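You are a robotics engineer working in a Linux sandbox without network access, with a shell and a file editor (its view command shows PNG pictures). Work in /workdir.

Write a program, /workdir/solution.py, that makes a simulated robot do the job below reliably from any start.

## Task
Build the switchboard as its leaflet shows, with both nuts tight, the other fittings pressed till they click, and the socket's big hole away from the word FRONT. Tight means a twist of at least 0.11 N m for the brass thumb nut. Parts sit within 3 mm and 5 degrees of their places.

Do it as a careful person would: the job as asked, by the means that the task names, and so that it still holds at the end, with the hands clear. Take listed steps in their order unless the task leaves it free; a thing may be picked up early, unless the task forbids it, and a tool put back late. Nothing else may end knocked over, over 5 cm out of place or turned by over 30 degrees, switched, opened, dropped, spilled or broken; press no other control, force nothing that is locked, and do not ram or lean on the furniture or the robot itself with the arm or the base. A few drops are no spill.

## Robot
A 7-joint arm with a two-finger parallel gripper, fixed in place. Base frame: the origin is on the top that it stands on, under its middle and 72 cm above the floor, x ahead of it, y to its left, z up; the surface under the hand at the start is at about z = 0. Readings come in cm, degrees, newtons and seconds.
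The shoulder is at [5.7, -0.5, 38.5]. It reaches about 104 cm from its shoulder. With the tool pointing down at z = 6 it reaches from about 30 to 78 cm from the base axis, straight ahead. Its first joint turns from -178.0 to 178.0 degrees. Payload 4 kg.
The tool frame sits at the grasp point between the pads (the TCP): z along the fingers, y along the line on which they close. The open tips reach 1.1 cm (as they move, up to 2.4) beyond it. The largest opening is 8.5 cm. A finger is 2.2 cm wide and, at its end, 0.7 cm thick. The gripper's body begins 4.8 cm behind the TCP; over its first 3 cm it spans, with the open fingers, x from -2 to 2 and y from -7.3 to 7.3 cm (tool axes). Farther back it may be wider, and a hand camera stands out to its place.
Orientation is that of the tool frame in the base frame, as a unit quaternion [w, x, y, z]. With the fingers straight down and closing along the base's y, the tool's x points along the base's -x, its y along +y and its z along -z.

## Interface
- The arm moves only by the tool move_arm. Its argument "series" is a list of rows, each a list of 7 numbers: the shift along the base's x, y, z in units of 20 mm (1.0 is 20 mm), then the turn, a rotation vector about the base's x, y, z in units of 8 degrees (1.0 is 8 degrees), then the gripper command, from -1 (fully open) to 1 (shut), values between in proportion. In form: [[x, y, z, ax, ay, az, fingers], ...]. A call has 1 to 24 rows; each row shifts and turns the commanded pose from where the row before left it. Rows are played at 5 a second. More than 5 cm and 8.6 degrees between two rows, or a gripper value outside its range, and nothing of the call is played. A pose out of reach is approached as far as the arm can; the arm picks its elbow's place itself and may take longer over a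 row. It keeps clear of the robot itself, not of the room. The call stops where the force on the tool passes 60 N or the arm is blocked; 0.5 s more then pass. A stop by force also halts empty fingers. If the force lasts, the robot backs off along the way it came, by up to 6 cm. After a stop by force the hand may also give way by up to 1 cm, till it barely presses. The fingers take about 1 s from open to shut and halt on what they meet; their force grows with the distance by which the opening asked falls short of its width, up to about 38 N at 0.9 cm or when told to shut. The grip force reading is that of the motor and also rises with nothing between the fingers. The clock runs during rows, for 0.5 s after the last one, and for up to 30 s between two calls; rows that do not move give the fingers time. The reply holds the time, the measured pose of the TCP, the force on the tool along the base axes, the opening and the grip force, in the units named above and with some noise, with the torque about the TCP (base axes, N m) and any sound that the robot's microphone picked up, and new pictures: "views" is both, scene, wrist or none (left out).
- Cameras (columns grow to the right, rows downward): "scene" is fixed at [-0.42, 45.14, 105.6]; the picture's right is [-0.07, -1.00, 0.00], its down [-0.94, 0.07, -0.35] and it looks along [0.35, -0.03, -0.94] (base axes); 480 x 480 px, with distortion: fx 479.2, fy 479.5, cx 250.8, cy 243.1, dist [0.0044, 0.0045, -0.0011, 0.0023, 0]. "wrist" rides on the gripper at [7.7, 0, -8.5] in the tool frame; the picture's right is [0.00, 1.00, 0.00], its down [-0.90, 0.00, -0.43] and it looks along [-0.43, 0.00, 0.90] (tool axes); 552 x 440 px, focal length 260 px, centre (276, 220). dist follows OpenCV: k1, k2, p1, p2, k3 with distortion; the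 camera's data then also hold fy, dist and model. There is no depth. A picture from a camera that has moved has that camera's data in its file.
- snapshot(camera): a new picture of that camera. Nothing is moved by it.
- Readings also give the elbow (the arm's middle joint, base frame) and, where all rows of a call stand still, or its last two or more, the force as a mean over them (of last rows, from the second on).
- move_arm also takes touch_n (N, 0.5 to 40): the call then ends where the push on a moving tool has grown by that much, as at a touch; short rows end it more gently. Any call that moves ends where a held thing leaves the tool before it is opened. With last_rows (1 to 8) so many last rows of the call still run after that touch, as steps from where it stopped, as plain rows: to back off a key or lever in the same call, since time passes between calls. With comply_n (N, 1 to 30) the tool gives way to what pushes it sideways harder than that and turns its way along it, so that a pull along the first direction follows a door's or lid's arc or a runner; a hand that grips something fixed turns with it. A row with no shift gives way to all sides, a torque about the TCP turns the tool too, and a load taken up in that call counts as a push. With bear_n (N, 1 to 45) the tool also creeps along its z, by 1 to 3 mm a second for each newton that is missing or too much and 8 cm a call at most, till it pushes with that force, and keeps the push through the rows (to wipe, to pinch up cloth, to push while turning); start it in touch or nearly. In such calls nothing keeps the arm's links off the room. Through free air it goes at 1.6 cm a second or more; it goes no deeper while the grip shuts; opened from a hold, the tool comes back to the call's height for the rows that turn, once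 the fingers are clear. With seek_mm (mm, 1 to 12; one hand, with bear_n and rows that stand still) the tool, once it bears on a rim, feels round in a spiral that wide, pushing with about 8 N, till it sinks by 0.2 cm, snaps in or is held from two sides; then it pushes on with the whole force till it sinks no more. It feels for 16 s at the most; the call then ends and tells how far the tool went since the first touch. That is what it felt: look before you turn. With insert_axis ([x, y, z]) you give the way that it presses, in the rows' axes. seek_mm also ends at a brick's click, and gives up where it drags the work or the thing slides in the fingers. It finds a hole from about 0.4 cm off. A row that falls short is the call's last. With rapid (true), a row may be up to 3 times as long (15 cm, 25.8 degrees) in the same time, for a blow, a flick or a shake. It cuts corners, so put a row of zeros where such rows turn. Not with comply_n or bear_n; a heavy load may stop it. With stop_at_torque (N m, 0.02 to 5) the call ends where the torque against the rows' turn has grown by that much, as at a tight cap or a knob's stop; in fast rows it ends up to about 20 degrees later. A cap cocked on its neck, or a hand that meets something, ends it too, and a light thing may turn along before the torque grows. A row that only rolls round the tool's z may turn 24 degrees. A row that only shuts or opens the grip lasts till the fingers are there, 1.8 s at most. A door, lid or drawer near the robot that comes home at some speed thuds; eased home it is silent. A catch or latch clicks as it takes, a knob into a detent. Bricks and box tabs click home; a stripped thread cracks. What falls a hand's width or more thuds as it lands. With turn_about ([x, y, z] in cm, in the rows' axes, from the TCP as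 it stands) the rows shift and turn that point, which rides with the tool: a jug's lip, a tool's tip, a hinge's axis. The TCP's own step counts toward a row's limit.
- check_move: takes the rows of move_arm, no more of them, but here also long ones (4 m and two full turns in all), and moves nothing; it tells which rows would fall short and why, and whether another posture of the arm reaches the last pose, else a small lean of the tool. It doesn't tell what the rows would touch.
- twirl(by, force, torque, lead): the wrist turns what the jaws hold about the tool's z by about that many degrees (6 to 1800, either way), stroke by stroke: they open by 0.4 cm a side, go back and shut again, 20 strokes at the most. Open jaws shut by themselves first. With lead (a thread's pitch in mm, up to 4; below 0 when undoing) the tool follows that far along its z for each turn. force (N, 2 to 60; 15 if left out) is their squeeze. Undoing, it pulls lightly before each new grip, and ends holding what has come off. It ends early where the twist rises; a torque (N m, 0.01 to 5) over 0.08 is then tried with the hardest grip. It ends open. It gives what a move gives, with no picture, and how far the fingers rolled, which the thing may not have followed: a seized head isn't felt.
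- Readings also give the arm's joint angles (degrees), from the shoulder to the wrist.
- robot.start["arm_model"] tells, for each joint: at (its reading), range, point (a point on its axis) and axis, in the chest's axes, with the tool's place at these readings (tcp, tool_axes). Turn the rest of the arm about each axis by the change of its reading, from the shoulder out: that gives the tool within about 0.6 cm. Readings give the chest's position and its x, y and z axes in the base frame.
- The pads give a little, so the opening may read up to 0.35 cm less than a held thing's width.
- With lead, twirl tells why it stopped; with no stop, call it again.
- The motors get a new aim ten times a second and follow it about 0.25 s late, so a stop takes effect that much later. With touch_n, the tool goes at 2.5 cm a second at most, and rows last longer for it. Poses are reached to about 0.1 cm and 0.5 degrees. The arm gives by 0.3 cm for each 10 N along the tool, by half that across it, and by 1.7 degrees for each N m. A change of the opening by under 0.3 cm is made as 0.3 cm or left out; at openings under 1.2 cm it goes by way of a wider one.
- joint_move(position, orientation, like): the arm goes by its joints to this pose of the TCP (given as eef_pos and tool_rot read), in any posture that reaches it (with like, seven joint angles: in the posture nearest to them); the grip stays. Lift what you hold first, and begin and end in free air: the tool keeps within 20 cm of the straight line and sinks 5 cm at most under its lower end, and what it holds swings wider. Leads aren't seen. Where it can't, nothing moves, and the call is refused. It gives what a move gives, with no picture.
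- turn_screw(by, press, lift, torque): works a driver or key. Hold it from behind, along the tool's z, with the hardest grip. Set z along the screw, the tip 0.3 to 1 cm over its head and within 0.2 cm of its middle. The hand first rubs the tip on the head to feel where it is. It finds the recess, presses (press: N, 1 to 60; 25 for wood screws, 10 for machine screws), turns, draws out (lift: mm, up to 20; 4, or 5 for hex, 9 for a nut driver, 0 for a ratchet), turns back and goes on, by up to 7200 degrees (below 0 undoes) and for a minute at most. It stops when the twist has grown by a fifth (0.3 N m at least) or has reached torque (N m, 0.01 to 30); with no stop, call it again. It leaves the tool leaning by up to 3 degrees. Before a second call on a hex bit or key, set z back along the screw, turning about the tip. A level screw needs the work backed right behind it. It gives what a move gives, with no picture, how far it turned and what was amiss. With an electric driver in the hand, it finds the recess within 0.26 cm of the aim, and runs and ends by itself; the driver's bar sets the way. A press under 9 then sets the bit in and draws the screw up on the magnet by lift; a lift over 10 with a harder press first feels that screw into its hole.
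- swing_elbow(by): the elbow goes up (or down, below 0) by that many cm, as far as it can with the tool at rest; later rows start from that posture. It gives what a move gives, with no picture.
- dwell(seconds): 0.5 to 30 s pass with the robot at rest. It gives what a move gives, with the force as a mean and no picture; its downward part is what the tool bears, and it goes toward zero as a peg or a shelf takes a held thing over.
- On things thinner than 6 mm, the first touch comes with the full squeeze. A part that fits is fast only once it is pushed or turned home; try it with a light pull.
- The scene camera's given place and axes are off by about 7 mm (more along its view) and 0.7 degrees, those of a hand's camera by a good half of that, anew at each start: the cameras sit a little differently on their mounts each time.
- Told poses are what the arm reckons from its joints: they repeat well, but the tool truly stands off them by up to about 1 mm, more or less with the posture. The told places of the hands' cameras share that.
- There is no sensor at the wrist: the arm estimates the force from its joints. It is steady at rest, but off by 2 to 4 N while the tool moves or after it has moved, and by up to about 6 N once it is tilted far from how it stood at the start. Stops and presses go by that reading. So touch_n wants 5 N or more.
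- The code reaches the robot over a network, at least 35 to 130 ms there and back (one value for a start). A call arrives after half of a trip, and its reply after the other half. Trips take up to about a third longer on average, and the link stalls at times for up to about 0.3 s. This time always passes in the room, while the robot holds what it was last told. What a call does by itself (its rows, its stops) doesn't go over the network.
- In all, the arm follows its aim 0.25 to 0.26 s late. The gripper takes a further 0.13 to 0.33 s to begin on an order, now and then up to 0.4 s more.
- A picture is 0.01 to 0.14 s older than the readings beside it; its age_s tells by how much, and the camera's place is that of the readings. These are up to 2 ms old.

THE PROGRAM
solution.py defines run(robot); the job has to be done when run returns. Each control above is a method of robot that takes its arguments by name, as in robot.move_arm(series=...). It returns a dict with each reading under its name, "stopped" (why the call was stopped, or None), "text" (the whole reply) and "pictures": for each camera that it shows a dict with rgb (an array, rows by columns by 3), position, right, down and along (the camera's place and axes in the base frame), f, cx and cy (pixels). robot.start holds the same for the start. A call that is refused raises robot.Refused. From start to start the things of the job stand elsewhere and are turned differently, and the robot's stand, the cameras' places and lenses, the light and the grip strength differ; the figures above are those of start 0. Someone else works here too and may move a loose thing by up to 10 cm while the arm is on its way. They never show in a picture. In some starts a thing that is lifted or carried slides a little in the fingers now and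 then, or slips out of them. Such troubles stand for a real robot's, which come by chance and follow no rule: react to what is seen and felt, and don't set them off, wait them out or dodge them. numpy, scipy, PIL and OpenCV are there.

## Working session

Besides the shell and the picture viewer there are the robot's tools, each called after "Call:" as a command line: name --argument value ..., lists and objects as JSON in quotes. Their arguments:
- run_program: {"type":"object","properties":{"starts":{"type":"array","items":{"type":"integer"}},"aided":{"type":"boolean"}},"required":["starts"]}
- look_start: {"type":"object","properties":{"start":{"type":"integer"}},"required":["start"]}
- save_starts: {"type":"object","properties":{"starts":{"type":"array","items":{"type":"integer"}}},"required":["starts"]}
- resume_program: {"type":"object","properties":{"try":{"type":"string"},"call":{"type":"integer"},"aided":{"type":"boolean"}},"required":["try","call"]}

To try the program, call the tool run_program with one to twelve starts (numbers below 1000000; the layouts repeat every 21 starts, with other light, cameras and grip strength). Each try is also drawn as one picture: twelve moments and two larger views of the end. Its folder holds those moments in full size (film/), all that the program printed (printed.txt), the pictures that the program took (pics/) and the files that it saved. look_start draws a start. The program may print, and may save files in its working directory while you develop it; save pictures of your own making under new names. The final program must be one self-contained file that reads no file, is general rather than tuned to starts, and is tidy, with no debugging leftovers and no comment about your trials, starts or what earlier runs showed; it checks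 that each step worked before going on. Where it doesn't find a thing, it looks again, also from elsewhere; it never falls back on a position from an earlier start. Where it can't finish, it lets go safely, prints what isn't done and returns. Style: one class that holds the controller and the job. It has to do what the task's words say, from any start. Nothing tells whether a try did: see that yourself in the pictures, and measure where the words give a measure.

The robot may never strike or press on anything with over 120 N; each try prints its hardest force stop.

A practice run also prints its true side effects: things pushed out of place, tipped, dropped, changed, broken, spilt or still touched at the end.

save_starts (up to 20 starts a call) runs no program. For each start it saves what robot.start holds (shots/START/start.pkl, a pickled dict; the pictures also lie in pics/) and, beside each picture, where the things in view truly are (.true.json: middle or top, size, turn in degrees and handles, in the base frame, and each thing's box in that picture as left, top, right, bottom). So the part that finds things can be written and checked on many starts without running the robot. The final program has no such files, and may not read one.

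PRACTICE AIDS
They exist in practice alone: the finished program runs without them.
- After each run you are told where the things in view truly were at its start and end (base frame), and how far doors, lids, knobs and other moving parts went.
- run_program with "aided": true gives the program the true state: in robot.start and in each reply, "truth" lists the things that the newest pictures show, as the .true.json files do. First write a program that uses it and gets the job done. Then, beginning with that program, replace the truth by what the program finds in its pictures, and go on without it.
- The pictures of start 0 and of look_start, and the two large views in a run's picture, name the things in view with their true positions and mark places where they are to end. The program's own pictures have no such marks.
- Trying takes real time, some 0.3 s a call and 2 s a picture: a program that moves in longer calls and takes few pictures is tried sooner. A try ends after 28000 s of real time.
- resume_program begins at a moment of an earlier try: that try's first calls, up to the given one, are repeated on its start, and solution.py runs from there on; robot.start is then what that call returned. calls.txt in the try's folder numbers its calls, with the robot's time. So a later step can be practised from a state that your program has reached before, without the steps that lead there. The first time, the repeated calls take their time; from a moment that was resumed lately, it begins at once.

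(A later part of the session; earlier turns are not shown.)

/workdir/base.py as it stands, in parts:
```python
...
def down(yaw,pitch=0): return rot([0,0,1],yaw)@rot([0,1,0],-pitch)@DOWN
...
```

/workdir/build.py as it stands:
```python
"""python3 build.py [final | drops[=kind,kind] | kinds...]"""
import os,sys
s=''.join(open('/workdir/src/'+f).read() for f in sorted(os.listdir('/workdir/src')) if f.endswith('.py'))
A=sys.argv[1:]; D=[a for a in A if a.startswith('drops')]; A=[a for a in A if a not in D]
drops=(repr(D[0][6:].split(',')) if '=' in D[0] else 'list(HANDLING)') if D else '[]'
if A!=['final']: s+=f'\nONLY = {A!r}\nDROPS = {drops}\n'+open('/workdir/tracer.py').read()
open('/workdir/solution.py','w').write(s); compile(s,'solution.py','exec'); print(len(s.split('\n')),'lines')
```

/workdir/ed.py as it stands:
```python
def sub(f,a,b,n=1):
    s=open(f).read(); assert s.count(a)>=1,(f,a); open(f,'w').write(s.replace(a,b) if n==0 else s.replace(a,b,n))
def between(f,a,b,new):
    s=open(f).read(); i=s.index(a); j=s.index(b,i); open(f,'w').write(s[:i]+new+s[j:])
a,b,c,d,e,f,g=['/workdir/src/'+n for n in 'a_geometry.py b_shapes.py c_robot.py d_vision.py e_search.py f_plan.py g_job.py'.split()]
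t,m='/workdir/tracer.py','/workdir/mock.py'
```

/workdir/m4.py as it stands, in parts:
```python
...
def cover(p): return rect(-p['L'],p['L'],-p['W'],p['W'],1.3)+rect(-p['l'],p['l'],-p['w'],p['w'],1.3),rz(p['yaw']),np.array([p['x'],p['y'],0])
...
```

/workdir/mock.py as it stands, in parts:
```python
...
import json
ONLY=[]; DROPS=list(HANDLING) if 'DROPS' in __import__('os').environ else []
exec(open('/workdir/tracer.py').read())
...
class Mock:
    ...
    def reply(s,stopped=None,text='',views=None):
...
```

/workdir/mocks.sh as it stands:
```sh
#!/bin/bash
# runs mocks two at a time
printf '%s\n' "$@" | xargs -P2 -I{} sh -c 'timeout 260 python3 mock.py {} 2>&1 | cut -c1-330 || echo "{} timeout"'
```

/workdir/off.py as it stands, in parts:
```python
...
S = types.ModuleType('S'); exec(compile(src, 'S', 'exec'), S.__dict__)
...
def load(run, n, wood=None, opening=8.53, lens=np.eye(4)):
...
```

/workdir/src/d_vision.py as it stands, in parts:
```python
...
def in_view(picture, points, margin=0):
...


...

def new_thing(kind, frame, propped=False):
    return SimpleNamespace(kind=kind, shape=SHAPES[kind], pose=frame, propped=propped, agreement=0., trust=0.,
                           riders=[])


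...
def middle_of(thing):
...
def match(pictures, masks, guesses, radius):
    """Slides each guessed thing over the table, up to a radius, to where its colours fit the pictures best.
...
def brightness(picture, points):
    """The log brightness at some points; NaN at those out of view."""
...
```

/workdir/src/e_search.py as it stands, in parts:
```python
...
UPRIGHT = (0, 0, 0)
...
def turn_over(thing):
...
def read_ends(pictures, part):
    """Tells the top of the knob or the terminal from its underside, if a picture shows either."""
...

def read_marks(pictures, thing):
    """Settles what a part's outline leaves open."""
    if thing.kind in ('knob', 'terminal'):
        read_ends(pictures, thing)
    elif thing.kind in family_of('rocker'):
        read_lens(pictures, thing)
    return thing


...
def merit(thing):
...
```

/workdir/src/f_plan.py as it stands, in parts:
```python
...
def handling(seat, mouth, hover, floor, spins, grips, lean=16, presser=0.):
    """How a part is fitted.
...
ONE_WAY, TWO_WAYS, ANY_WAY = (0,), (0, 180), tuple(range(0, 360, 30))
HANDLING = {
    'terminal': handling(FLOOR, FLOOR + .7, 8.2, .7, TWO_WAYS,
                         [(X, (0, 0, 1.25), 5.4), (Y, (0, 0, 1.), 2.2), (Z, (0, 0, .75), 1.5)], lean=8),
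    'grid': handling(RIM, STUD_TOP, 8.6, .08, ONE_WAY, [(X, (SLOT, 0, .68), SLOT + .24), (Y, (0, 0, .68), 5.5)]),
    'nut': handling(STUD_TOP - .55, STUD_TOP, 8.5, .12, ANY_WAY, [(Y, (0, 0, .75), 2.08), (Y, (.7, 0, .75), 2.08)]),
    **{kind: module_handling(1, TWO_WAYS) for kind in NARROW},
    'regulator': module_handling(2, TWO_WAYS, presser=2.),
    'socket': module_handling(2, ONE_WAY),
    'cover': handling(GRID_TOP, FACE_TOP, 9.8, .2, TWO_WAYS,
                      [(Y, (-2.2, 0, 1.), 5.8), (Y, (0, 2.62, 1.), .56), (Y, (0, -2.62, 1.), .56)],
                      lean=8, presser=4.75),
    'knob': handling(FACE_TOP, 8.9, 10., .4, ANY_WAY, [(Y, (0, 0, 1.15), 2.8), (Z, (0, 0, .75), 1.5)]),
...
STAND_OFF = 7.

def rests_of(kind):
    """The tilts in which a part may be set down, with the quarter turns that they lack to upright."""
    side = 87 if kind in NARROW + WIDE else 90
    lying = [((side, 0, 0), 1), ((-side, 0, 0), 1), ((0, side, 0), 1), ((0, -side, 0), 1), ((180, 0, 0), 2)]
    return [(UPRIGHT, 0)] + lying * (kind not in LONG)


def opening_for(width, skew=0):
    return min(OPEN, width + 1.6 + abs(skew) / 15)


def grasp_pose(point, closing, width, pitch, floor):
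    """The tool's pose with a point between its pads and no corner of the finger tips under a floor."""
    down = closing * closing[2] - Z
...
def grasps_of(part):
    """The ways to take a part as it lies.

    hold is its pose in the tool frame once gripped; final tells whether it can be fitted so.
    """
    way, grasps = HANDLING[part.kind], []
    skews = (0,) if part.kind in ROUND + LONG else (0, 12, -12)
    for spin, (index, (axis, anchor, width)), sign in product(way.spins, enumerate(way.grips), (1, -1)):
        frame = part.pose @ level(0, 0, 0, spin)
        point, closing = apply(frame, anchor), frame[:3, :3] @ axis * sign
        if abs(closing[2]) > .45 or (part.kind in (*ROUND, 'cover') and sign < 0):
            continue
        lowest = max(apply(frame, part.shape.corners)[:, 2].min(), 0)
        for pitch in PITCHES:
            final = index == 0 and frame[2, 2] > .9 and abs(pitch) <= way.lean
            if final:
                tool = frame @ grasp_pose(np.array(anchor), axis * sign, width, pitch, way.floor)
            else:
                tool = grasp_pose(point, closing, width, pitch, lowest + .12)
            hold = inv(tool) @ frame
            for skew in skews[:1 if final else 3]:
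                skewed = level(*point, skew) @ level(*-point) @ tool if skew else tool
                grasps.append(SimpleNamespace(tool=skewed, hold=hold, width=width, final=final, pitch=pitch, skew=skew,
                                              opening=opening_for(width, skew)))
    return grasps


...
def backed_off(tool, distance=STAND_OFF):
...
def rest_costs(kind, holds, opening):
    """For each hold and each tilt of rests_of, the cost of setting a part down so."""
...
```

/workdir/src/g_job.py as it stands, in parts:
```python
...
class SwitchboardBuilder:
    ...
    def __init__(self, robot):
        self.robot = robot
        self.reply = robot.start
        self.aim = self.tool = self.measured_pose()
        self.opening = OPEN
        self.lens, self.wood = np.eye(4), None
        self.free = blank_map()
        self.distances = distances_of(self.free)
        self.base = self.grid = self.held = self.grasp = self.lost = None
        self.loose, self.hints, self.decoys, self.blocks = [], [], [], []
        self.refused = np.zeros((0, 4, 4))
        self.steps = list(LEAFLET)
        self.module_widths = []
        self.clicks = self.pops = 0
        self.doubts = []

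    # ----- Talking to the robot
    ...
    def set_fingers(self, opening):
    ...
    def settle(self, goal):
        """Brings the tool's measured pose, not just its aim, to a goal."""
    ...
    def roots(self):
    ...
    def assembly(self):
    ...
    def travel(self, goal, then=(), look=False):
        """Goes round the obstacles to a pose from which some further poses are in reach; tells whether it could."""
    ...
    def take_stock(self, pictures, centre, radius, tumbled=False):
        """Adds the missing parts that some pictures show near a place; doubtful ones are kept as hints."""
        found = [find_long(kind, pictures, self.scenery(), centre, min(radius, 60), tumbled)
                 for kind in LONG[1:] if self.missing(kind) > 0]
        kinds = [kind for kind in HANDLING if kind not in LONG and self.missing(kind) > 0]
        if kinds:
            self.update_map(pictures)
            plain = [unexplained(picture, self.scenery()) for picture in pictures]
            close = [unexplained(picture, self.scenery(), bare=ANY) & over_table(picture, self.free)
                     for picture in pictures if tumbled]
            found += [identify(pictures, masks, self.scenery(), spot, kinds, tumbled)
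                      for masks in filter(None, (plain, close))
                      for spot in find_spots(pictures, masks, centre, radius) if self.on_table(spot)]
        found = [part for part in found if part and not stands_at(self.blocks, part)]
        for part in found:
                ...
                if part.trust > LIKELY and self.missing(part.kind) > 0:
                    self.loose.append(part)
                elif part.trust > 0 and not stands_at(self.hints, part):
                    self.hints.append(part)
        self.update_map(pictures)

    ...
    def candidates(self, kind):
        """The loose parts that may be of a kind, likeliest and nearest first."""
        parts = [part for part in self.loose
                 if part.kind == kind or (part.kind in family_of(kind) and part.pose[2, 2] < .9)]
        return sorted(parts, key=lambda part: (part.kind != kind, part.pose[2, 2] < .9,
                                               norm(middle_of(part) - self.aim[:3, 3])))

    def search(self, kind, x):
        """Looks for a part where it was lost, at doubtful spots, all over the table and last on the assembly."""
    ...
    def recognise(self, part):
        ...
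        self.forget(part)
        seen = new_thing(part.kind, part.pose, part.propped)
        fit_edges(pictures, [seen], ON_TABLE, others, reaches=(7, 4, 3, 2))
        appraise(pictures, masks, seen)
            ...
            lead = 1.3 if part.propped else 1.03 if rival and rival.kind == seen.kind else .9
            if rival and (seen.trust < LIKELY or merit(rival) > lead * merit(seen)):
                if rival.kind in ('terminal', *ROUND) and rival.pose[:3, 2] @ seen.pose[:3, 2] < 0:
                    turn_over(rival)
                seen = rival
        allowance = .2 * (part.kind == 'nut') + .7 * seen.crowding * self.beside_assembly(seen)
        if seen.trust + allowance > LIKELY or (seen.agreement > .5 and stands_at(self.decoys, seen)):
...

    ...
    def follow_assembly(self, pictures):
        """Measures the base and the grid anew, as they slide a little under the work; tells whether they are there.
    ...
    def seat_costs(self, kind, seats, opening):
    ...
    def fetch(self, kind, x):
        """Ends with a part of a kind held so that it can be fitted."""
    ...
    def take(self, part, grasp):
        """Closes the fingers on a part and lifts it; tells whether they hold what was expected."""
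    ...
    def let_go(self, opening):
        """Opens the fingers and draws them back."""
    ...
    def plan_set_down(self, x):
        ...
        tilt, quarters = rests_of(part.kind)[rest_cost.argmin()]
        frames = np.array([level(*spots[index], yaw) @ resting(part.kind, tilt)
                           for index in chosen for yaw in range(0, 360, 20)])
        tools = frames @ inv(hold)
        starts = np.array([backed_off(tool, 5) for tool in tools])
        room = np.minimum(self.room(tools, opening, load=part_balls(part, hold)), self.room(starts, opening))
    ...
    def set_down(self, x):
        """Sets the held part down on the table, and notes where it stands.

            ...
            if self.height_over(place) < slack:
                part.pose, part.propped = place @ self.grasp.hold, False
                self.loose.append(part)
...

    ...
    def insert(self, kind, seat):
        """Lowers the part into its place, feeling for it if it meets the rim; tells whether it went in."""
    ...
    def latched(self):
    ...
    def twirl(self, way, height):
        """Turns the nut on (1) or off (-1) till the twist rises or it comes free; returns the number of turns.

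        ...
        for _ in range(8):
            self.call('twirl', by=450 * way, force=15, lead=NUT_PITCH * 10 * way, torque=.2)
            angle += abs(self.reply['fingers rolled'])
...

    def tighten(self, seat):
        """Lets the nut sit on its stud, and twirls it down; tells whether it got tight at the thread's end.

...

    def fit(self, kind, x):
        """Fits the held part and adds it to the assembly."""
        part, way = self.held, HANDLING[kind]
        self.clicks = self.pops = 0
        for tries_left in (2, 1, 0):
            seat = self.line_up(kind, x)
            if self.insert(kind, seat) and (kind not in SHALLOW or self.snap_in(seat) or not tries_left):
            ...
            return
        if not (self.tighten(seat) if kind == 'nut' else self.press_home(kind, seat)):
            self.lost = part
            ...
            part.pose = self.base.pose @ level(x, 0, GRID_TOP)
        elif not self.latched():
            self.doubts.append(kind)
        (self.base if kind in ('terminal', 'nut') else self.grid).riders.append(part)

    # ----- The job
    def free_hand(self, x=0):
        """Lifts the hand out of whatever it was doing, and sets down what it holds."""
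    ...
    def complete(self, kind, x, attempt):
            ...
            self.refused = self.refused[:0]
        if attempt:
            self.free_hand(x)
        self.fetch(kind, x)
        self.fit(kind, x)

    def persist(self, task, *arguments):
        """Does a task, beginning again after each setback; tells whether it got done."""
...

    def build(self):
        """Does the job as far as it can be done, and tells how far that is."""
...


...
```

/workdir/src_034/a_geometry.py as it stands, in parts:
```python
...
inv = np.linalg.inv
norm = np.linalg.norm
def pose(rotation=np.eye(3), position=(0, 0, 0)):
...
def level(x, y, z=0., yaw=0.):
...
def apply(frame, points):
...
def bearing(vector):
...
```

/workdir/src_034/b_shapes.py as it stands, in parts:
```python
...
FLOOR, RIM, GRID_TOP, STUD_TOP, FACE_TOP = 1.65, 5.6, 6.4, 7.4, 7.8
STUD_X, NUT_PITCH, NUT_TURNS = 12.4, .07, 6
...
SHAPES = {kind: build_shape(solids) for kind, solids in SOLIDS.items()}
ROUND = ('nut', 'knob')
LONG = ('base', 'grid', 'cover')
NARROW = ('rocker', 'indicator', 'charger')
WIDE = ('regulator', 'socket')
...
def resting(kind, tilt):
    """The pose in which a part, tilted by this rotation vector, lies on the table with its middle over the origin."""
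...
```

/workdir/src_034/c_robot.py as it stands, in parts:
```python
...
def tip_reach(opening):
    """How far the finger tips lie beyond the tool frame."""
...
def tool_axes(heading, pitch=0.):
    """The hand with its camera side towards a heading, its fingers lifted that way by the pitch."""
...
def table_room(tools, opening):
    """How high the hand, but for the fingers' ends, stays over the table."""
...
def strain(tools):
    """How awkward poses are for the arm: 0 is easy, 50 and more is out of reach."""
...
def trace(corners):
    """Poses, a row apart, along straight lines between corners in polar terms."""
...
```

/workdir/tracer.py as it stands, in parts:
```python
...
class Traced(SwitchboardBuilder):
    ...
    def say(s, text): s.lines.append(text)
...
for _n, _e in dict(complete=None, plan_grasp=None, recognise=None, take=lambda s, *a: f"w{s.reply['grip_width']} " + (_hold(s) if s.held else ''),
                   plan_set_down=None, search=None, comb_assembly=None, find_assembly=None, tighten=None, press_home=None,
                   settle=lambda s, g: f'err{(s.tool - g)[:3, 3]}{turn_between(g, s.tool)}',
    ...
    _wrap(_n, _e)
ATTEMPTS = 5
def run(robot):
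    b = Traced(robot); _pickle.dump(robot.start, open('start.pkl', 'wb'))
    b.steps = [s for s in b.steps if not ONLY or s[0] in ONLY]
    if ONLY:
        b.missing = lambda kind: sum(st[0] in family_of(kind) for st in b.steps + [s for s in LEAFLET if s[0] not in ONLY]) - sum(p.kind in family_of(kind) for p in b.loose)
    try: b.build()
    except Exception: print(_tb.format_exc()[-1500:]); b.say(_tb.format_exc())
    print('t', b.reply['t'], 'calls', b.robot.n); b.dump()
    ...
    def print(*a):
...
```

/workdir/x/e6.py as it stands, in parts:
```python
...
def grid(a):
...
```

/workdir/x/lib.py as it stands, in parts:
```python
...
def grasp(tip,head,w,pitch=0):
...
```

View /workdir/v/pv.png

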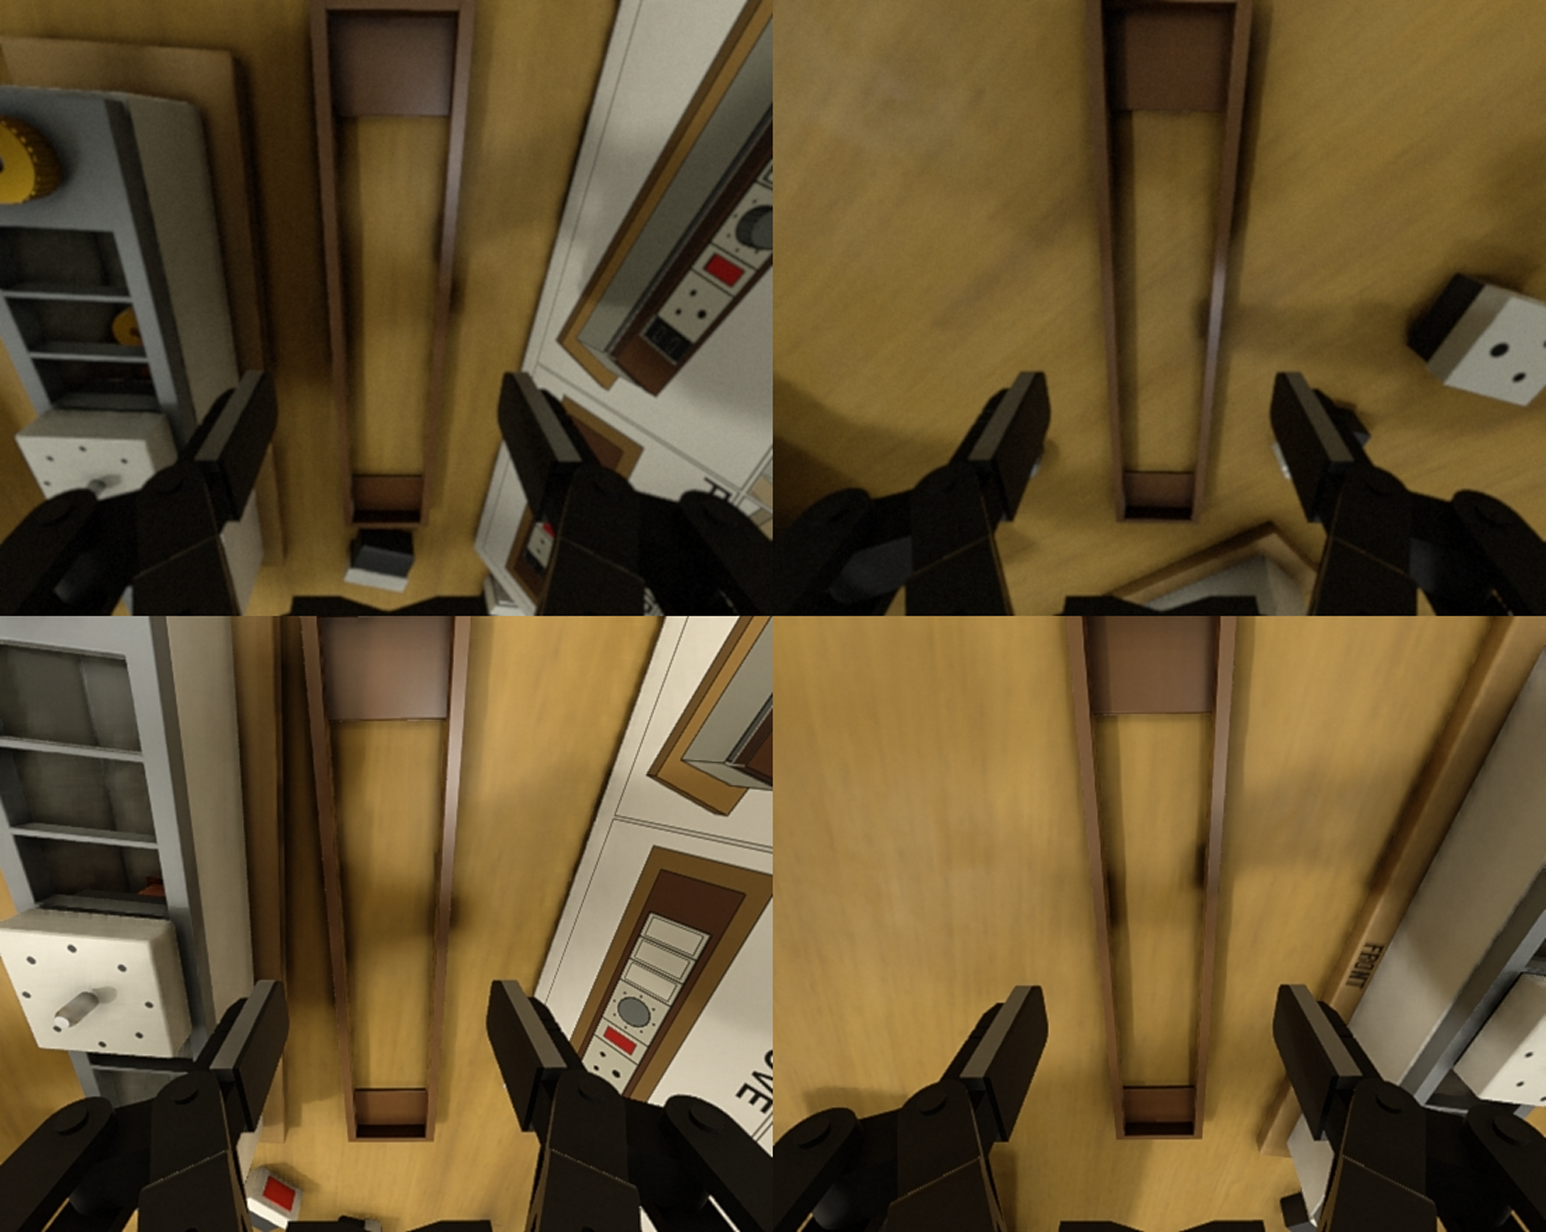

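```bash
cd /workdir && cat > sl2.py <<'E'
import glob,pickle,re,numpy as np
for d in sorted(glob.glob('runs/0[23][12789]_*')):
    if d[5:8] not in('027','028','029','031','032'): continue
    try: T=open(d+'/trace.txt').read().split('\n'); L=pickle.load(open(d+'/calls.pkl','rb'))
    except Exception: continue
    base=None; took=None
    for l in T:
        m=re.search(r'follow_assembly.*base\[ *([-\d.]+) +([-\d.]+).*?y([-\d.]+)',l)
        if m: base=np.array(m.groups(),float)
        m=re.match(r'#(\d+) .*take\(\) -> True',l)
        if m: took=int(m[1])
        m=re.match(r'!! #(\d+) t\d+ (\w+): the (\w+) slipped',l)
        if m:
            n=int(m[1]); p=np.array(L[n-1][2]['eef_pos']); q=np.array(L[took-1][2]['eef_pos']) if took else p
            a=np.radians(base[2]); R=np.array([[np.cos(a),np.sin(a)],[-np.sin(a),np.cos(a)]])
            print(d[5:],m[3],m[2],'at',(R@(p[:2]-base[:2])).round(),p[2],'from',(R@(q[:2]-base[:2])).round(),'dt',round(L[n-1][2]['t']-L[took-1][2]['t'],1) if took else 0)
E
python3 sl2.py
```

```text
027_start10 grid travel at [2. 0.] 11.25 from [ -1. -10.] dt 3.5
027_start10 nut take at [22. -3.] 5.94 from [ -0. -15.] dt 24.2
027_start11 grid travel at [  3. -10.] 5.98 from [  3. -10.] dt 1.0
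027_start11 regulator travel at [-29. -12.] 6.59 from [-39.  13.] dt 3.0
027_start14 rocker travel at [-3. -7.] 14.22 from [ 10. -13.] dt 5.8
027_start16 rocker travel at [-9. -3.] 16.36 from [-19. -26.] dt 3.2
027_start16 rocker travel at [-34.  -8.] 8.86 from [-39.  -4.] dt 2.4
027_start16 charger travel at [-19. -15.] 5.11 from [-31. -13.] dt 2.5
027_start16 knob take at [-19.   7.] 6.2 from [-1. 10.] dt 30.2
027_start5 rocker travel at [  9. -14.] 13.41 from [-15. -12.] dt 6.3
028_start10 rocker travel at [-38.  -9.] 5.43 from [-41.  -4.] dt 3.7
028_start10 rocker travel at [-35. -11.] 9.0 from [-38. -11.] dt 4.6
028_start66 rocker take at [-22. -20.] 7.87 from [-39. -19.] dt 25.4
028_start75 grid travel at [-1. -7.] 13.02 from [-0. -9.] dt 3.2
029_start100 rocker travel at [ 11. -20.] 9.97 from [ 15. -23.] dt 2.3
029_start100 rocker travel at [-6. -4.] 14.2 from [ 17. -11.] dt 5.9
029_start100 socket travel at [ -3. -23.] 17.46 from [ -3. -23.] dt 2.3
029_start103 nut take at [ 13. -10.] 6.03 from [ -7. -10.] dt 203.6
029_start75 rocker travel at [-26.   2.] 12.67 from [-32.   3.] dt 2.9
029_start75 rocker travel at [-28.  -4.] 12.35 from [-33.  -7.] dt 2.0
029_start89 cover travel at [-1.  4.] 15.06 from [ 3. 13.] dt 2.9
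029_start97 rocker travel at [-26. -17.] 11.18 from [26. 15.] dt 16.3
029_start98 rocker travel at [  3. -12.] 13.24 from [ 10. -13.] dt 4.8
031_start124 terminal travel at [-21. -21.] 11.03 from [-22. -24.] dt 2.4
031_start124 rocker travel at [-13. -10.] 14.31 from [-20. -24.] dt 3.2
031_start124 indicator unwind at [ 72. -17.] 28.01 from [23.  5.] dt 165.3
031_start125 rocker travel at [ -5. -17.] 9.16 from [ -4. -13.] dt 3.0
032_start130 rocker travel at [-19. -23.] 8.82 from [23. 16.] dt 7.5
032_start131 socket travel at [-10.   8.] 15.59 from [-35.   4.] dt 3.5
032_start131 charger travel at [-23. -20.] 8.98 from [-20. -11.] dt 5.0
032_start136 charger travel at [-0. -8.] 17.34 from [ -3. -13.] dt 3.6
```

```bash
cd /workdir && cp -r src src_037 && cat > e56.py <<'E'
from ed import *
# D, flips
sub(f,"""    'nut': handling(STUD_TOP - .55, STUD_TOP, 8.5, .12, ANY_WAY, [(Y, (0, 0, .75), 2.08), (Y, (.7, 0, .75), 2.08)]),
""","""    'nut': handling(STUD_TOP - .55, STUD_TOP, 8.5, .12, ANY_WAY,
                    [(Y, (0, 0, .75), 2.08), (Y, (.7, 0, .75), 2.08), (Z, (0, 0, .45), .9)]),
""")
sub(f,"""[(Y, (-2.2, 0, 1.), 5.8), (Y, (0, 2.62, 1.), .56), (Y, (0, -2.62, 1.), .56)],
                      lean=8, presser=4.75),""","""[(Y, (-2.2, 0, 1.), 5.8), (Y, (0, 2.62, 1.), .56), (Y, (0, -2.62, 1.), .56),
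                       (X, (14.1, 0, .3), .4)], lean=8, presser=4.75),""")
between(f,'def rests_of','def opening_for','''def rests_of(kind):
    """The tilts in which a part may be set down, with the quarter turns that they lack to upright.

    A long part may be left leaning on its edge, from where it tips the right way up.
    """
    if kind in LONG:
        return [(UPRIGHT, 0), ((66, 0, 0), .5), ((-66, 0, 0), .5), ((180, 0, 0), 2)]
    side = 87 if kind in NARROW + WIDE else 90
    lying = [(side, 0, 0), (-side, 0, 0), (0, side, 0), (0, -side, 0)]
    return [(UPRIGHT, 0), *[(tilt, 1) for tilt in lying], ((180, 0, 0), 2)]


''')
sub(f,"""        if abs(closing[2]) > .45 or (part.kind in (*ROUND, 'cover') and sign < 0):
            continue
        lowest = max(apply(frame, part.shape.corners)[:, 2].min(), 0)
""","""        walled_in = part.kind == 'cover' and axis is X and frame[2, 2] > 0
        if abs(closing[2]) > .45 or walled_in or (part.kind in (*ROUND, 'cover') and sign < 0):
            continue
        lowest = max(apply(frame, part.shape.corners)[:, 2].min(), 0) + .28 * (part.kind == 'cover')
""")
sub(g,"""        frames = np.array([level(*spots[index], yaw) @ resting(part.kind, tilt)
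                           for index in chosen for yaw in range(0, 360, 20)])
        tools = frames @ inv(hold)
""","""        sites = np.array([level(*spots[index], yaw) for index in chosen for yaw in range(0, 360, 20)])
        tools = sites @ resting(part.kind, tilt) @ inv(hold)
        frames = sites @ resting(part.kind, tilt if quarters >= 1 else UPRIGHT)
""")
sub(g,"""                self.loose.append(part)
                self.let_go(opening_for(self.grasp.width))
                return
""","""                if part.kind in LONG and abs(part.pose[2, 2]) < .9:
                    self.lost = part
                else:
                    self.loose.append(part)
                self.let_go(opening_for(self.grasp.width))
                return
""")
# cover's hollow
sub(e,'''def read_marks(pictures, thing):
    """Settles what a part's outline leaves open."""
    if thing.kind in ('knob', 'terminal'):
        read_ends(pictures, thing)
''','''def read_hollow(pictures, cover):
    """Tells whether the cover lies upside down, by the shade inside its end walls, if a picture looks onto one."""
    shades = []
    for picture, end in product(pictures, (-1, 1)):
        strips = apply(cover.pose, [[(end * x, y, 0) for y in np.linspace(-1.4, 1.4, 7)] for x in (11.8, 13.3, 14.1)])
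        strips += cover.pose[:3, 2] * cover.shape.size[2] * (cover.pose[2, 2] > 0)
        along, aside, above = (strips[2, 3] - picture.camera[:3, 3]) @ cover.pose[:3, :3]
        if end * along > .8 * abs(above) > 3 * abs(aside) and in_view(picture, strips).all():
            plate, wall, rim = (brightness(picture, strip).mean() for strip in strips)
            shades.append(min(plate, rim) - wall)
    if shades and (max(shades) > .3) == (cover.pose[2, 2] > 0):
        turn_over(cover)


def read_marks(pictures, thing):
    """Settles what a part's outline leaves open."""
    if thing.kind in ('knob', 'terminal'):
        read_ends(pictures, thing)
    elif thing.kind == 'cover':
        read_hollow(pictures, thing)
''')
# E
sub(d,'''def new_thing(kind, frame, propped=False):
    return SimpleNamespace(kind=kind, shape=SHAPES[kind], pose=frame, propped=propped, agreement=0., trust=0.,
                           riders=[])''','''def new_thing(kind, frame, propped=False, revisions=0):
    """A thing as it is believed to lie; revisions counts how often a closer look has overturned that belief."""
    return SimpleNamespace(kind=kind, shape=SHAPES[kind], pose=frame, propped=propped, revisions=revisions,
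                           agreement=0., trust=0., riders=[])''')
sub(g,"seen = new_thing(part.kind, part.pose, part.propped)","seen = new_thing(part.kind, part.pose, part.propped, part.revisions)")
sub(g,"""merit(rival) > lead * merit(seen)):
                if rival.kind in ('terminal', *ROUND) and rival.pose[:3, 2] @ seen.pose[:3, 2] < 0:
                    turn_over(rival)
                seen = rival
""","""merit(rival) > (lead + .15 * seen.revisions) * merit(seen)):
                alignment = rival.pose[:3, 2] @ seen.pose[:3, 2]
                if rival.kind in ('terminal', *ROUND) and alignment < -.7:
                    turn_over(rival)
                rival.revisions = seen.revisions + (abs(alignment) < .7)
                seen = rival
""")
sub(g,"part.pose, part.propped = place @ self.grasp.hold, False","part.pose, part.propped, part.revisions = place @ self.grasp.hold, False, 0")
E
PYTHONPATH=. python3 e56.py && cat > lg3.py <<'E'
from off import *
import pickle
S_=S
def shades(P,cover):
    out=[]
    for end in (-1,1):
        strips=S.apply(cover.pose,[[(end*x,y,1.3) for y in np.linspace(-1.4,1.4,7)] for x in (11.8,13.3,14.1)])
        along,aside,above=(strips[2,3]-P.camera[:3,3])@cover.pose[:3,:3]
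        if S.in_view(P,strips).all():
            plate,wall,rim=(S.brightness(P,s).mean() for s in strips); out.append((round(end*along/abs(above),2),round(abs(aside/above),2),round(float(min(plate,rim)-wall),2)))
    return np.array(out).tolist()
for run,n,P,t,tilt,held in pickle.load(open('v/long_cover.pkl','rb')):
    s=shades(P,t)
    if s: print(run[-3:],n,tilt,held,s)
E
python3 lg3.py | awk '$3>90 || NR%3==0' | head -70; cat lg.py | head -30
```

```text
161 1069 0 False [[1.48, 0.01, -0.05], [0.24, 0.01, -0.05]]
162 708 0 False [[1.47, 0.01, -0.01]]
164 829 0 False [[1.47, 0.02, 0.01]]
165 593 0 False [[1.75, 0.04, -0.01]]
167 627 0 False [[0.23, 0.02, -0.04], [1.46, 0.02, -0.15]]
169 191 0 False [[1.75, 0.01, -0.02]]
170 187 0 False [[1.53, 0.0, 0.03]]
172 564 0 False [[1.53, 0.01, 0.01]]
172 577 180 False [[1.51, 0.02, 1.06], [0.26, 0.02, 0.23]]
172 619 180 False [[1.53, 0.01, 1.26]]
173 180 0 False [[1.52, 0.01, 0.0]]
173 193 180 False [[1.52, 0.0, 1.28]]
173 221 180 False [[1.51, 0.02, 1.18]]
173 263 180 False [[1.52, 0.02, 1.1]]
175 200 0 False [[1.73, 0.02, -0.03]]
176 325 0 False [[1.69, 0.03, -0.01], [0.11, 0.03, 0.06]]
177 348 180 False [[1.51, 0.0, 1.3]]
177 386 180 False [[1.51, 0.01, 0.47]]
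179 213 0 False [[1.74, 0.03, 0.0]]
"""lg.py kind runs: recognise pictures of long parts with true tilt -> v/long_kind.pkl, v/a.png"""
import sys, pickle, glob, os, re, numpy as np, cv2
from off import *
kind=sys.argv[1]; recs=[]
for run in sys.argv[2:]:
    L = pickle.load(open(f'runs/{run}/calls.pkl', 'rb'))
    names = sorted(glob.glob(f'runs/{run}/pics/*_wrist.png'), key=lambda f: int(os.path.basename(f).split('_')[0]))[1:]
    tr=open(f'runs/{run}/trace.txt').read(); wood=wood_of(run)
    R={int(m[1]):m for m in re.finditer(r'#(\d+) t\d+ (?:recognise\(\) ->|measure_hold\(pic\) -> True .*?) '+kind+r'\[(.*?)\] y(\S+) up(\S+)',tr)}
    lens=re.findall(r'calibrate.*?None \[(.*?)\] \[(.*?)\]',tr)[-1]; lens=S.nudge(np.array((lens[0]+' '+lens[1]).split(),float)); k2=0
    for n, (_, k, o) in enumerate(L, 1):
        if 'wrist' not in o.get('pictures', {}): continue
        f = names.pop(0)
        if n not in R: continue
        t=[t for t in o.get('truth') or [] if t['name'].startswith(kind)]
        if not t: continue
        m=R[n]; p=np.array(m[2].split(),float); y=float(m[3]); held='measure' in m[0]
        k2+=held
        if held and k2>3: continue
        P=load(run,int(os.path.basename(f).split('_')[0]),wood,o['grip_width'],lens)
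        h=S.SHAPES[kind].size[2]; th=S.new_thing(kind,S.level(*p[:2],p[2]-h/2,y)); S.fit_edges([P],[th],(.2,.2,.1,2,1,1),reaches=(3,2))
        recs.append((run,n,P,th,t[0].get('tilt',0),held))
pickle.dump(recs,open(f'v/long_{kind}.pkl','wb'))
def flat(P,t,k=20):
    pts=np.dstack([*np.meshgrid(np.arange(-16,16,1/k),np.arange(-4,4,1/k)),np.full((8*k,32*k),t.shape.size[2])])
    return S.sample(P.rgb,S.project(P,S.apply(t.pose,pts)),method=cv2.INTER_CUBIC)[...,::-1].copy()
cols=[]
for G in ([r for r in recs if r[4]<30],[r for r in recs if r[4]>150]):
    G=G[::max(1,len(G)//6)][:6]; ims=[]
    for r in G: im=flat(r[2],r[3]); cv2.putText(im,f'{r[0][-3:]} {r[1]} t{r[4]} held{r[5]}',(3,12),0,.45,(0,255,0),1); ims.append(im)
```

```bash
cd /workdir && cat > e57.py <<'E'
from ed import *
sub(g,'''        """The loose parts that may be of a kind, likeliest and nearest first."""
''','''        """The loose parts that may be of a kind, likeliest first, then nearest to the hand or to the nut's stud."""
        near = apply(self.base.pose, X * self.steps[0][1]) if kind == 'nut' else self.aim[:3, 3]
''')
sub(g,'''        return sorted(parts, key=lambda part: (part.kind != kind, part.pose[2, 2] < .9,
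                                               norm(middle_of(part) - self.aim[:3, 3])))''','''        return sorted(parts, key=lambda part: (part.kind != kind, part.pose[2, 2] < .9, norm(middle_of(part) - near)))''')
sub(g,"torque=.2)","torque=.2 if way > 0 else .6)")
between(g,'    def tighten(self, seat):','    def fit(self, kind, x):','''    def surround(self, nut):
        """Brings the fingers, a little open, round a nut on its stud; returns the tool's pose."""
        self.held, width = None, self.grasp.width
        self.set_fingers(width + .9)
        nut.pose = level(*nut.pose[:2, 3], GRID_TOP)
        start = pose(tool_axes(bearing(self.tool[:3, 0])), nut.pose[:3, 3] + Z * (.2 + tip_reach(width)))
        self.settle(start)
        return start

    def unscrew(self, nut, start, turned=0):
        """Twirls a nut off its stud; tells whether it is held. One that had only spun on is upside down."""
        if turned - self.twirl(-1, start[2, 3]) > NUT_TURNS:
            turn_over(nut)
        if abs(self.reply['grip_width'] - self.grasp.width) < .3:
            self.held, self.opening = nut, 0
            self.grasp.hold = self.grasp.first_hold = inv(start) @ nut.pose
        return bool(self.held)

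    def tighten(self):
        """Lets the nut sit on its stud, and twirls it down; tells whether it got tight at the thread's end.

        A nut that binds early or never gets tight is taken off again.
        """
        nut = self.held
        start = self.surround(nut)
        turned = self.twirl(1, start[2, 3])
        tight = turned > .7 * NUT_TURNS and 'rose to the torque' in (self.reply['stopped'] or '')
        if not tight and self.unscrew(nut, start, turned):
            raise RuntimeError('the nut does not run down its stud')
        self.let_go(self.grasp.width + 1.2)
        return tight

''')
sub(g,"""        part, way = self.held, HANDLING[kind]
        self.clicks = self.pops = 0
""","""        part, way = self.held, HANDLING[kind]
        part.step, part.grasp = (kind, x), self.grasp
        self.clicks = self.pops = 0
""")
sub(g,"self.tighten(seat)","self.tighten()")
sub(g,"""        elif not self.latched():
            self.doubts.append(kind)
        (self.base if kind in ('terminal', 'nut') else self.grid).riders.append(part)
""","""        part.silent = kind != 'nut' and not self.latched()
        (self.base if kind in ('terminal', 'nut') else self.grid).riders.append(part)

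    def take_off(self, part, attempt):
        \"\"\"Ends with a fitted part off the assembly, and held as it was when it was fitted.\"\"\"
        self.free_hand()
        grasp = self.grasp = part.grasp
        grasp.hold, self.opening = grasp.first_hold, grasp.opening
        seats = self.seats(*part.step, grasp.hold)
        choice = self.seat_costs(part.kind, seats, grasp.opening).argmin()
        if not self.travel(backed_off(seats[choice], STAND_OFF + attempt), then=[seats[choice]], look=True):
            raise RuntimeError(f'the {part.kind} is out of reach')
        self.follow_assembly([self.picture()])
        grasp.tool = self.seats(*part.step, grasp.hold)[choice]
        if not (self.unscrew(part, self.surround(part)) if part.kind == 'nut' else self.take(part, grasp)):
            raise RuntimeError(f'the {part.kind} does not come off')
        for root in self.roots():
            root.riders = [rider for rider in root.riders if rider is not part]
        self.steps.insert(0, part.step)

    def take_off_grid(self):
        \"\"\"Undoes the steps back to the grid, and notes that it is upside down; tells whether it could.\"\"\"
        nuts = [rider for rider in self.base.riders if rider.kind == 'nut']
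        if not all(self.persist(self.take_off, part) for part in reversed([self.grid, *nuts, *self.grid.riders])):
            return False
        turn_over(self.held)
        self.grid, self.grasp.hold = None, inv(self.tool) @ self.held.pose
        return True
""")
sub(g,"        self.doubts = []\n","")
sub(g,"""        if attempt:
            self.free_hand(x)
        self.fetch""","""        if attempt or self.held:
            self.free_hand(x)
        self.fetch""")
between(g,'    def build(self):','\n\ndef run(robot)','''    def assemble(self):
        """Goes through the steps. The grid looks the same upside down, but then the first fittings don't click."""
        grid_turns = 0
        while self.steps and self.persist(self.complete, *self.steps[0]):
            self.steps.pop(0)
            if self.grid and [rider.silent for rider in self.grid.riders] == [True, True] and grid_turns < 2:
                grid_turns += 1
                if not self.take_off_grid():
                    return

    def build(self):
        """Does the job as far as it can be done, and tells how far that is."""
        if self.persist(self.survey):
            self.assemble()
        self.persist(self.withdraw)
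        silent = [part.kind for part in self.assembly() if part.silent]
        if self.steps:
            print(f'Not fitted: {", ".join(kind for kind, _ in self.steps)}.')
        if silent:
            print(f'In place, but no click was heard: {", ".join(silent)}.')
        if not self.steps and not silent:
            print('The switchboard is built.')
''')
sub(d,"agreement=0., trust=0., riders=[])","agreement=0., trust=0., riders=[], silent=False)")
# tracer: wrap new steps, flip test
sub(t,"tighten=None,","tighten=None, take_off=None, unscrew=None,")
sub(t,"""    try: b.build()
""","""    if FLIP: _flip(b)
    try: b.build()
""")
sub(t,"""ATTEMPTS = 5
def run""","""def _flip(b):
    \"\"\"really turns the grid and the cover upside down first\"\"\"
    survey = b.survey
    def tilt(kind):
        b.picture(); return [(q['tilt'], q['centre']) for q in b.reply.get('truth') or [] if q['name'].startswith(kind)]
    def f(attempt):
        survey(attempt)
        for kind in FLIP:
            grips, marks = HANDLING['cover'].grips, globals()['read_hollow']
            HANDLING['cover'].grips = grips[:3] + [(X, (12.465, 0, .3), 3.67)]; globals()['read_hollow'] = lambda *a: None
            try:
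                turn_over(b.candidates(kind)[0]); b.say(f'===== FLIP {kind}'); b.fetch(kind, 0); b.say(f'TILT {tilt(kind)}'); b.set_down(0)
            except RuntimeError as e: b.say(f'FLIP failed {e}'); b.free_hand()
            HANDLING['cover'].grips = grips; globals()['read_hollow'] = marks
    b.survey = f
ATTEMPTS = 5
def run""")
sub('/workdir/build.py',"A=sys.argv[1:]; D=","A=sys.argv[1:]; FL=[a[5:].split(',') for a in A if a.startswith('flip=')]; A=[a for a in A if not a.startswith('flip=')]; D=")
sub('/workdir/build.py',"DROPS = {drops}\\n'","DROPS = {drops}\\nFLIP = {FL and FL[0]!r}\\n'")
sub(m,"ONLY=[]; ","ONLY=[]; FLIP=__import__('os').environ.get('FLIP','').split(); ")
sub(m,"    try: b.build()","    if FLIP: _flip(b)\n    try: b.build()")
E
PYTHONPATH=. python3 e57.py && awk 'length>120' src/*.py; FLIP="grid cover" ./mocks.sh 6 12; grep -v "travel()\|swing\|follow_assembly\|^    [a-z]\|take_stock\|settle\|check \|^  #.*move_\|unwind" v/trace6.txt | cut -c1-170 | head -50
```

```text
<string>:201: RuntimeWarning: invalid value encountered in sqrt
<string>:1000: RuntimeWarning: invalid value encountered in cast
Traceback (most recent call last):
  File "/workdir/mock.py", line 137, in <module>
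    try: b.build()
         ~~~~~~~^^
  File "<string>", line 2080, in build
  File "<string>", line 2050, in persist
  File "<string>", line 73, in f
  File "<string>", line 1690, in fetch
  File "<string>", line 43, in f
  File "<string>", line 1384, in travel
  File "<string>", line 43, in f
  File "<string>", line 1359, in unwind
IndexError: list index out of range

== 12 t 360 compute 140 calls 125 pics 38 lifts 4 refusals 0 noway 1 swings 4 [] ['terminal', 'nut', 'nut', 'rocker', 'rocker', 'rocker', 'regulator', 'indicator', 'socket', 'charger', 'cover', 'knob']
Traceback (most recent call last):
  File "/workdir/mock.py", line 137, in <module>
    try: b.build()
         ~~~~~~~^^
  File "<string>", line 2080, in build
  File "<string>", line 2050, in persist
  File "<string>", line 73, in f
  File "<string>", line 1686, in fetch
  File "<string>", line 43, in f
  File "<string>", line 1658, in plan_grasp
  File "<string>", line 1634, in seats
AttributeError: 'NoneType' object has no attribute 'pose'

== 6 t 458 compute 150 calls 200 pics 43 lifts 9 refusals 0 noway 0 swings 5 ['pen grid 4.10', 'pen grid 4.10', 'pen grid 4.10', 'pen grid 4.10', 'pen grid 4.10'] ['terminal', 'nut', 'nut', 'rocker', 'rocker', 'rocker', 'regulator', 'indicator', 'socket', 'charger', 'cover', 'knob']
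#10 t24 calibrate([8], (5, 4, 3, 2)) -> None [0.28 0.24 0.19] [-0.24 -0.26 -0.69]
#15 t40 calibrate([10], (4, 3, 2, 2)) -> None [0.22 0.19 0.21] [-0.35 -0.15 -0.68]
===== FLIP grid
#15 t40 plan_grasp() -> grasp[75. 31.  2. -2.  8. 15.] fin0 p-8 sk0 w5.5 c307 
#19 t58 recognise() -> grid[13.98 26.71  0.41] y-90.0 up-1.00 ag0.92 tr1.50 
#19 t58 plan_grasp() -> grasp[75. 31.  2. -2.  8. 15.] fin0 p-8 sk0 w5.5 c301 
#24 t64 take() -> True w5.5 [ 0.83 -0.    1.32] rot[ 7.96 -0.    0.  ]
#24 t64 plan_set_down(0) -> P[45.25  3.27  2.22][-2.  8. 14.] 
#30 t79 plan_grasp() -> grasp[  48.   41.    2.  -58.   31. -118.] fin0 p66 sk0 w2.6 c193 
#33 t86 recognise() -> grid[45.86  3.46  0.4 ] y-160.1 up-1.00 ag0.96 tr1.54 
#33 t86 plan_grasp() -> grasp[  48.   41.    2.  -58.   31. -118.] fin0 p66 sk0 w2.6 c188 
#38 t93 take() -> True w2.58 [-0.46 -2.35  2.06] rot[-52.34  -0.     0.  ]
#38 t93 plan_set_down(0) -> P[47.3   6.37  3.55][-45.  16.  70.] 
#112 t325 comb_assembly(grid, [45.85  3.49  0.  ]) -> False 
!! #112 t325 search: the grid is not in sight
FLIP failed the grid is not in sight
===== FLIP cover
#112 t325 plan_grasp() -> grasp[43. 44.  3. -0. -0. 47.] fin0 p0 sk0 w0.6 c301 
#114 t328 recognise() -> cover[35.79 29.98  0.64] y90.1 up-1.00 ag0.93 tr1.52 
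#114 t328 plan_grasp() -> grasp[43. 44.  3. -0. -0. 47.] fin0 p0 sk0 w0.6 c301 
#119 t334 take() -> True w0.54 [ 0.   -2.62  1.4 ] rot[-0.03 -0.    0.  ]
#119 t334 plan_set_down(0) -> P[14.25 65.2   2.7 ][ 0. -0. 17.] 
#124 t348 plan_grasp() -> grasp[83. 66.  3. -0. -0. 17.] fin0 p0 sk0 w0.6 c300 
#126 t349 recognise() -> cover[11.66 64.74  0.65] y100.0 up-1.00 ag0.93 tr1.53 
#126 t349 plan_grasp() -> grasp[83. 66.  3. -0. -0. 17.] fin0 p0 sk0 w0.6 c300 
#131 t356 take() -> True w0.54 [-0.   -2.62  1.39] rot[-0.  0.  0.]
#131 t356 plan_set_down(0) -> P[14.25 65.21  2.69][ 0. -0. 17.] 
#136 t365 plan_grasp() -> grasp[83. 66.  3. -0. -0. 17.] fin0 p0 sk0 w0.6 c300 
#138 t367 recognise() -> cover[11.65 64.75  0.65] y100.0 up-1.00 ag0.92 tr1.52 
#138 t367 plan_grasp() -> grasp[83. 66.  3. -0. -0. 17.] fin0 p0 sk0 w0.6 c300 
#143 t373 take() -> True w0.54 [ 0.   -2.62  1.39] rot[-0.  0.  0.]
#143 t373 plan_set_down(0) -> P[14.25 65.21  2.69][ 0. -0. 17.] 
#148 t382 plan_grasp() -> grasp[83. 66.  3. -0. -0. 17.] fin0 p0 sk0 w0.6 c300 
#150 t384 recognise() -> cover[11.66 64.74  0.65] y100.1 up-1.00 ag0.93 tr1.53 
#150 t384 plan_grasp() -> grasp[83. 66.  3. -0. -0. 17.] fin0 p0 sk0 w0.6 c300 
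#155 t390 take() -> True w0.54 [-0.   -2.62  1.39] rot[-0.  0.  0.]
#155 t390 plan_set_down(0) -> P[14.25 65.21  2.69][ 0. -0. 17.] 
#160 t400 plan_grasp() -> grasp[83. 66.  3. -0. -0. 17.] fin0 p0 sk0 w0.6 c300 
#162 t402 recognise() -> cover[11.65 64.75  0.65] y100.0 up-1.00 ag0.92 tr1.52 
#162 t402 plan_grasp() -> grasp[83. 66.  3. -0. -0. 17.] fin0 p0 sk0 w0.6 c300 
#167 t408 take() -> True w0.54 [ 0.   -2.62  1.39] rot[-0. -0.  0.]
#167 t408 plan_set_down(0) -> P[14.25 65.21  2.69][ 0. -0. 17.] 
#172 t418 plan_grasp() -> grasp[83. 66.  3. -0. -0. 17.] fin0 p0 sk0 w0.6 c300 
#174 t419 recognise() -> cover[11.66 64.74  0.65] y100.1 up-1.00 ag0.93 tr1.53 
#174 t419 plan_grasp() -> grasp[83. 66.  3. -0. -0. 17.] fin0 p0 sk0 w0.6 c300 
#179 t426 take() -> True w0.54 [-0.   -2.62  1.39] rot[-0.  0.  0.]
#179 t426 plan_set_down(0) -> P[14.25 65.21  2.69][ 0. -0. 17.] 
#184 t435 plan_grasp() -> grasp[83. 66.  3. -0. -0. 17.] fin0 p0 sk0 w0.6 c300 
#186 t437 recognise() -> cover[11.65 64.75  0.65] y100.0 up-1.00 ag0.92 tr1.52 
#186 t437 plan_grasp() -> grasp[83. 66.  3. -0. -0. 17.] fin0 p0 sk0 w0.6 c300 
```

```bash
cd /workdir && cat > fl.py <<'E'
from off import *
for kind in ('cover','grid'):
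    part=S.new_thing(kind,S.level(45,0,0,90)@S.resting(kind,(180,0,0)))
    G=S.grasps_of(part); T=np.array([g.tool for g in G]); H=np.array([g.hold for g in G])
    rc=S.rest_costs(kind,H,S.OPEN); rc2=S.rest_costs(kind,H,2); tr=S.table_room(T,S.OPEN); st=S.strain(T)
    for g,r,r2,a,b in zip(G,rc,rc2,tr,st):
        if g.width<4 and g.width!=.56 and abs(g.pitch)>33:
            tools=[S.resting(kind,t)@S.inv(g.hold) for t,_ in S.rests_of(kind)[1:3]]
            print(kind,g.pitch,g.width,r.round(),r2.round(),f'room {a:.1f} strain {b:.0f}',S.table_room(np.array(tools),2).round(1),[round(np.degrees(np.arccos(-t[2,2]))) for t in tools])
E
python3 fl.py
```

```text
cover 42 0.4 [ inf  inf  inf 307.] [ inf  inf  inf 307.] room 4.5 strain 56 [ -4.6 -31.8] [72, 156]
cover -42 0.4 [ inf  inf  inf 307.] [ inf  inf  inf 307.] room 2.1 strain 115 [-31.8   0.4] [156, 72]
cover 50 0.4 [ inf  inf  inf 310.] [ inf  inf  inf 310.] room 3.9 strain 58 [ -2.7 -33.4] [64, 164]
cover -50 0.4 [ inf  inf 166.  inf] [ inf  inf 166.  inf] room 0.2 strain 116 [-33.4   2. ] [164, 64]
cover 58 0.4 [ inf  inf  inf 313.] [ inf  inf  inf 313.] room 2.5 strain 111 [ -0.8 -34.3] [56, 172]
cover -58 0.4 [ inf  inf 163.  inf] [ inf  inf 163.  inf] room -1.8 strain 116 [-34.3   3.1] [172, 56]
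cover 66 0.4 [ inf 159.  inf 317.] [ inf 159.  inf 317.] room 1.0 strain 167 [  1.2 -34.6] [48, 180]
cover -66 0.4 [ inf  inf 159.  inf] [ inf  inf 159.  inf] room -3.7 strain 114 [-34.6   3.6] [180, 48]
cover 42 0.4 [ inf  inf  inf 307.] [ inf  inf  inf 307.] room 4.5 strain 112 [ -4.6 -31.8] [72, 156]
cover -42 0.4 [ inf  inf  inf 307.] [ inf  inf  inf 307.] room 2.1 strain 0 [-31.8   0.4] [156, 72]
cover 50 0.4 [ inf  inf  inf 310.] [ inf  inf  inf 310.] room 3.9 strain 113 [ -2.7 -33.4] [64, 164]
cover -50 0.4 [ inf  inf 166.  inf] [ inf  inf 166.  inf] room 0.2 strain 2 [-33.4   2. ] [164, 64]
cover 58 0.4 [ inf  inf  inf 313.] [ inf  inf  inf 313.] room 2.5 strain 114 [ -0.8 -34.3] [56, 172]
cover -58 0.4 [ inf  inf 163.  inf] [ inf  inf 163.  inf] room -1.8 strain 55 [-34.3   3.1] [172, 56]
cover 66 0.4 [ inf 159.  inf 317.] [ inf 159.  inf 317.] room 1.0 strain 113 [  1.2 -34.6] [48, 180]
cover -66 0.4 [ inf  inf 159.  inf] [ inf  inf 159.  inf] room -3.7 strain 111 [-34.6   3.6] [180, 48]
grid 42 2.59 [ inf  inf  inf 307.] [ inf  inf  inf 307.] room 4.1 strain 57 [ -4.9 -31.9] [72, 156]
grid -42 2.59 [ inf  inf  inf 307.] [ inf  inf  inf 307.] room 1.7 strain 175 [-31.9   0.1] [156, 72]
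grid 50 2.59 [ inf  inf  inf 310.] [ inf  inf  inf 310.] room 3.5 strain 59 [ -2.8 -33.6] [64, 164]
grid -50 2.59 [ inf  inf 166.  inf] [ inf  inf 166.  inf] room -0.2 strain 277 [-33.6   1.8] [164, 64]
grid 58 2.59 [ inf  inf  inf 313.] [ inf  inf  inf 313.] room 2.2 strain 110 [ -0.7 -34.7] [56, 172]
grid -58 2.59 [ inf  inf 163.  inf] [ inf  inf 163.  inf] room -2.1 strain 278 [-34.7   3.1] [172, 56]
grid 66 2.59 [ inf 159.  inf 317.] [ inf 159.  inf 317.] room 0.7 strain 166 [  1.4 -35.2] [48, 180]
grid -66 2.59 [ inf  inf 159.  inf] [ inf  inf 159.  inf] room -4.1 strain 277 [-35.2   3.8] [180, 48]
grid 42 2.59 [ inf  inf  inf 307.] [ inf  inf  inf 307.] room 4.1 strain 118 [-31.9  -4.9] [156, 72]
grid -42 2.59 [ inf  inf  inf 307.] [ inf  inf  inf 307.] room 1.7 strain 0 [  0.1 -31.9] [72, 156]
grid 50 2.59 [ inf  inf  inf 310.] [ inf  inf  inf 310.] room 3.5 strain 221 [-33.6  -2.8] [164, 64]
grid -50 2.59 [ inf 166.  inf  inf] [ inf 166.  inf  inf] room -0.2 strain 1 [  1.8 -33.6] [64, 164]
grid 58 2.59 [ inf  inf  inf 313.] [ inf  inf  inf 313.] room 2.2 strain 222 [-34.7  -0.7] [172, 56]
grid -58 2.59 [ inf 163.  inf  inf] [ inf 163.  inf  inf] room -2.1 strain 53 [  3.1 -34.7] [56, 172]
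grid 66 2.59 [ inf  inf 159. 317.] [ inf  inf 159. 317.] room 0.7 strain 221 [-35.2   1.4] [180, 48]
grid -66 2.59 [ inf 159.  inf  inf] [ inf 159.  inf  inf] room -4.1 strain 109 [  3.8 -35.2] [48, 180]
```

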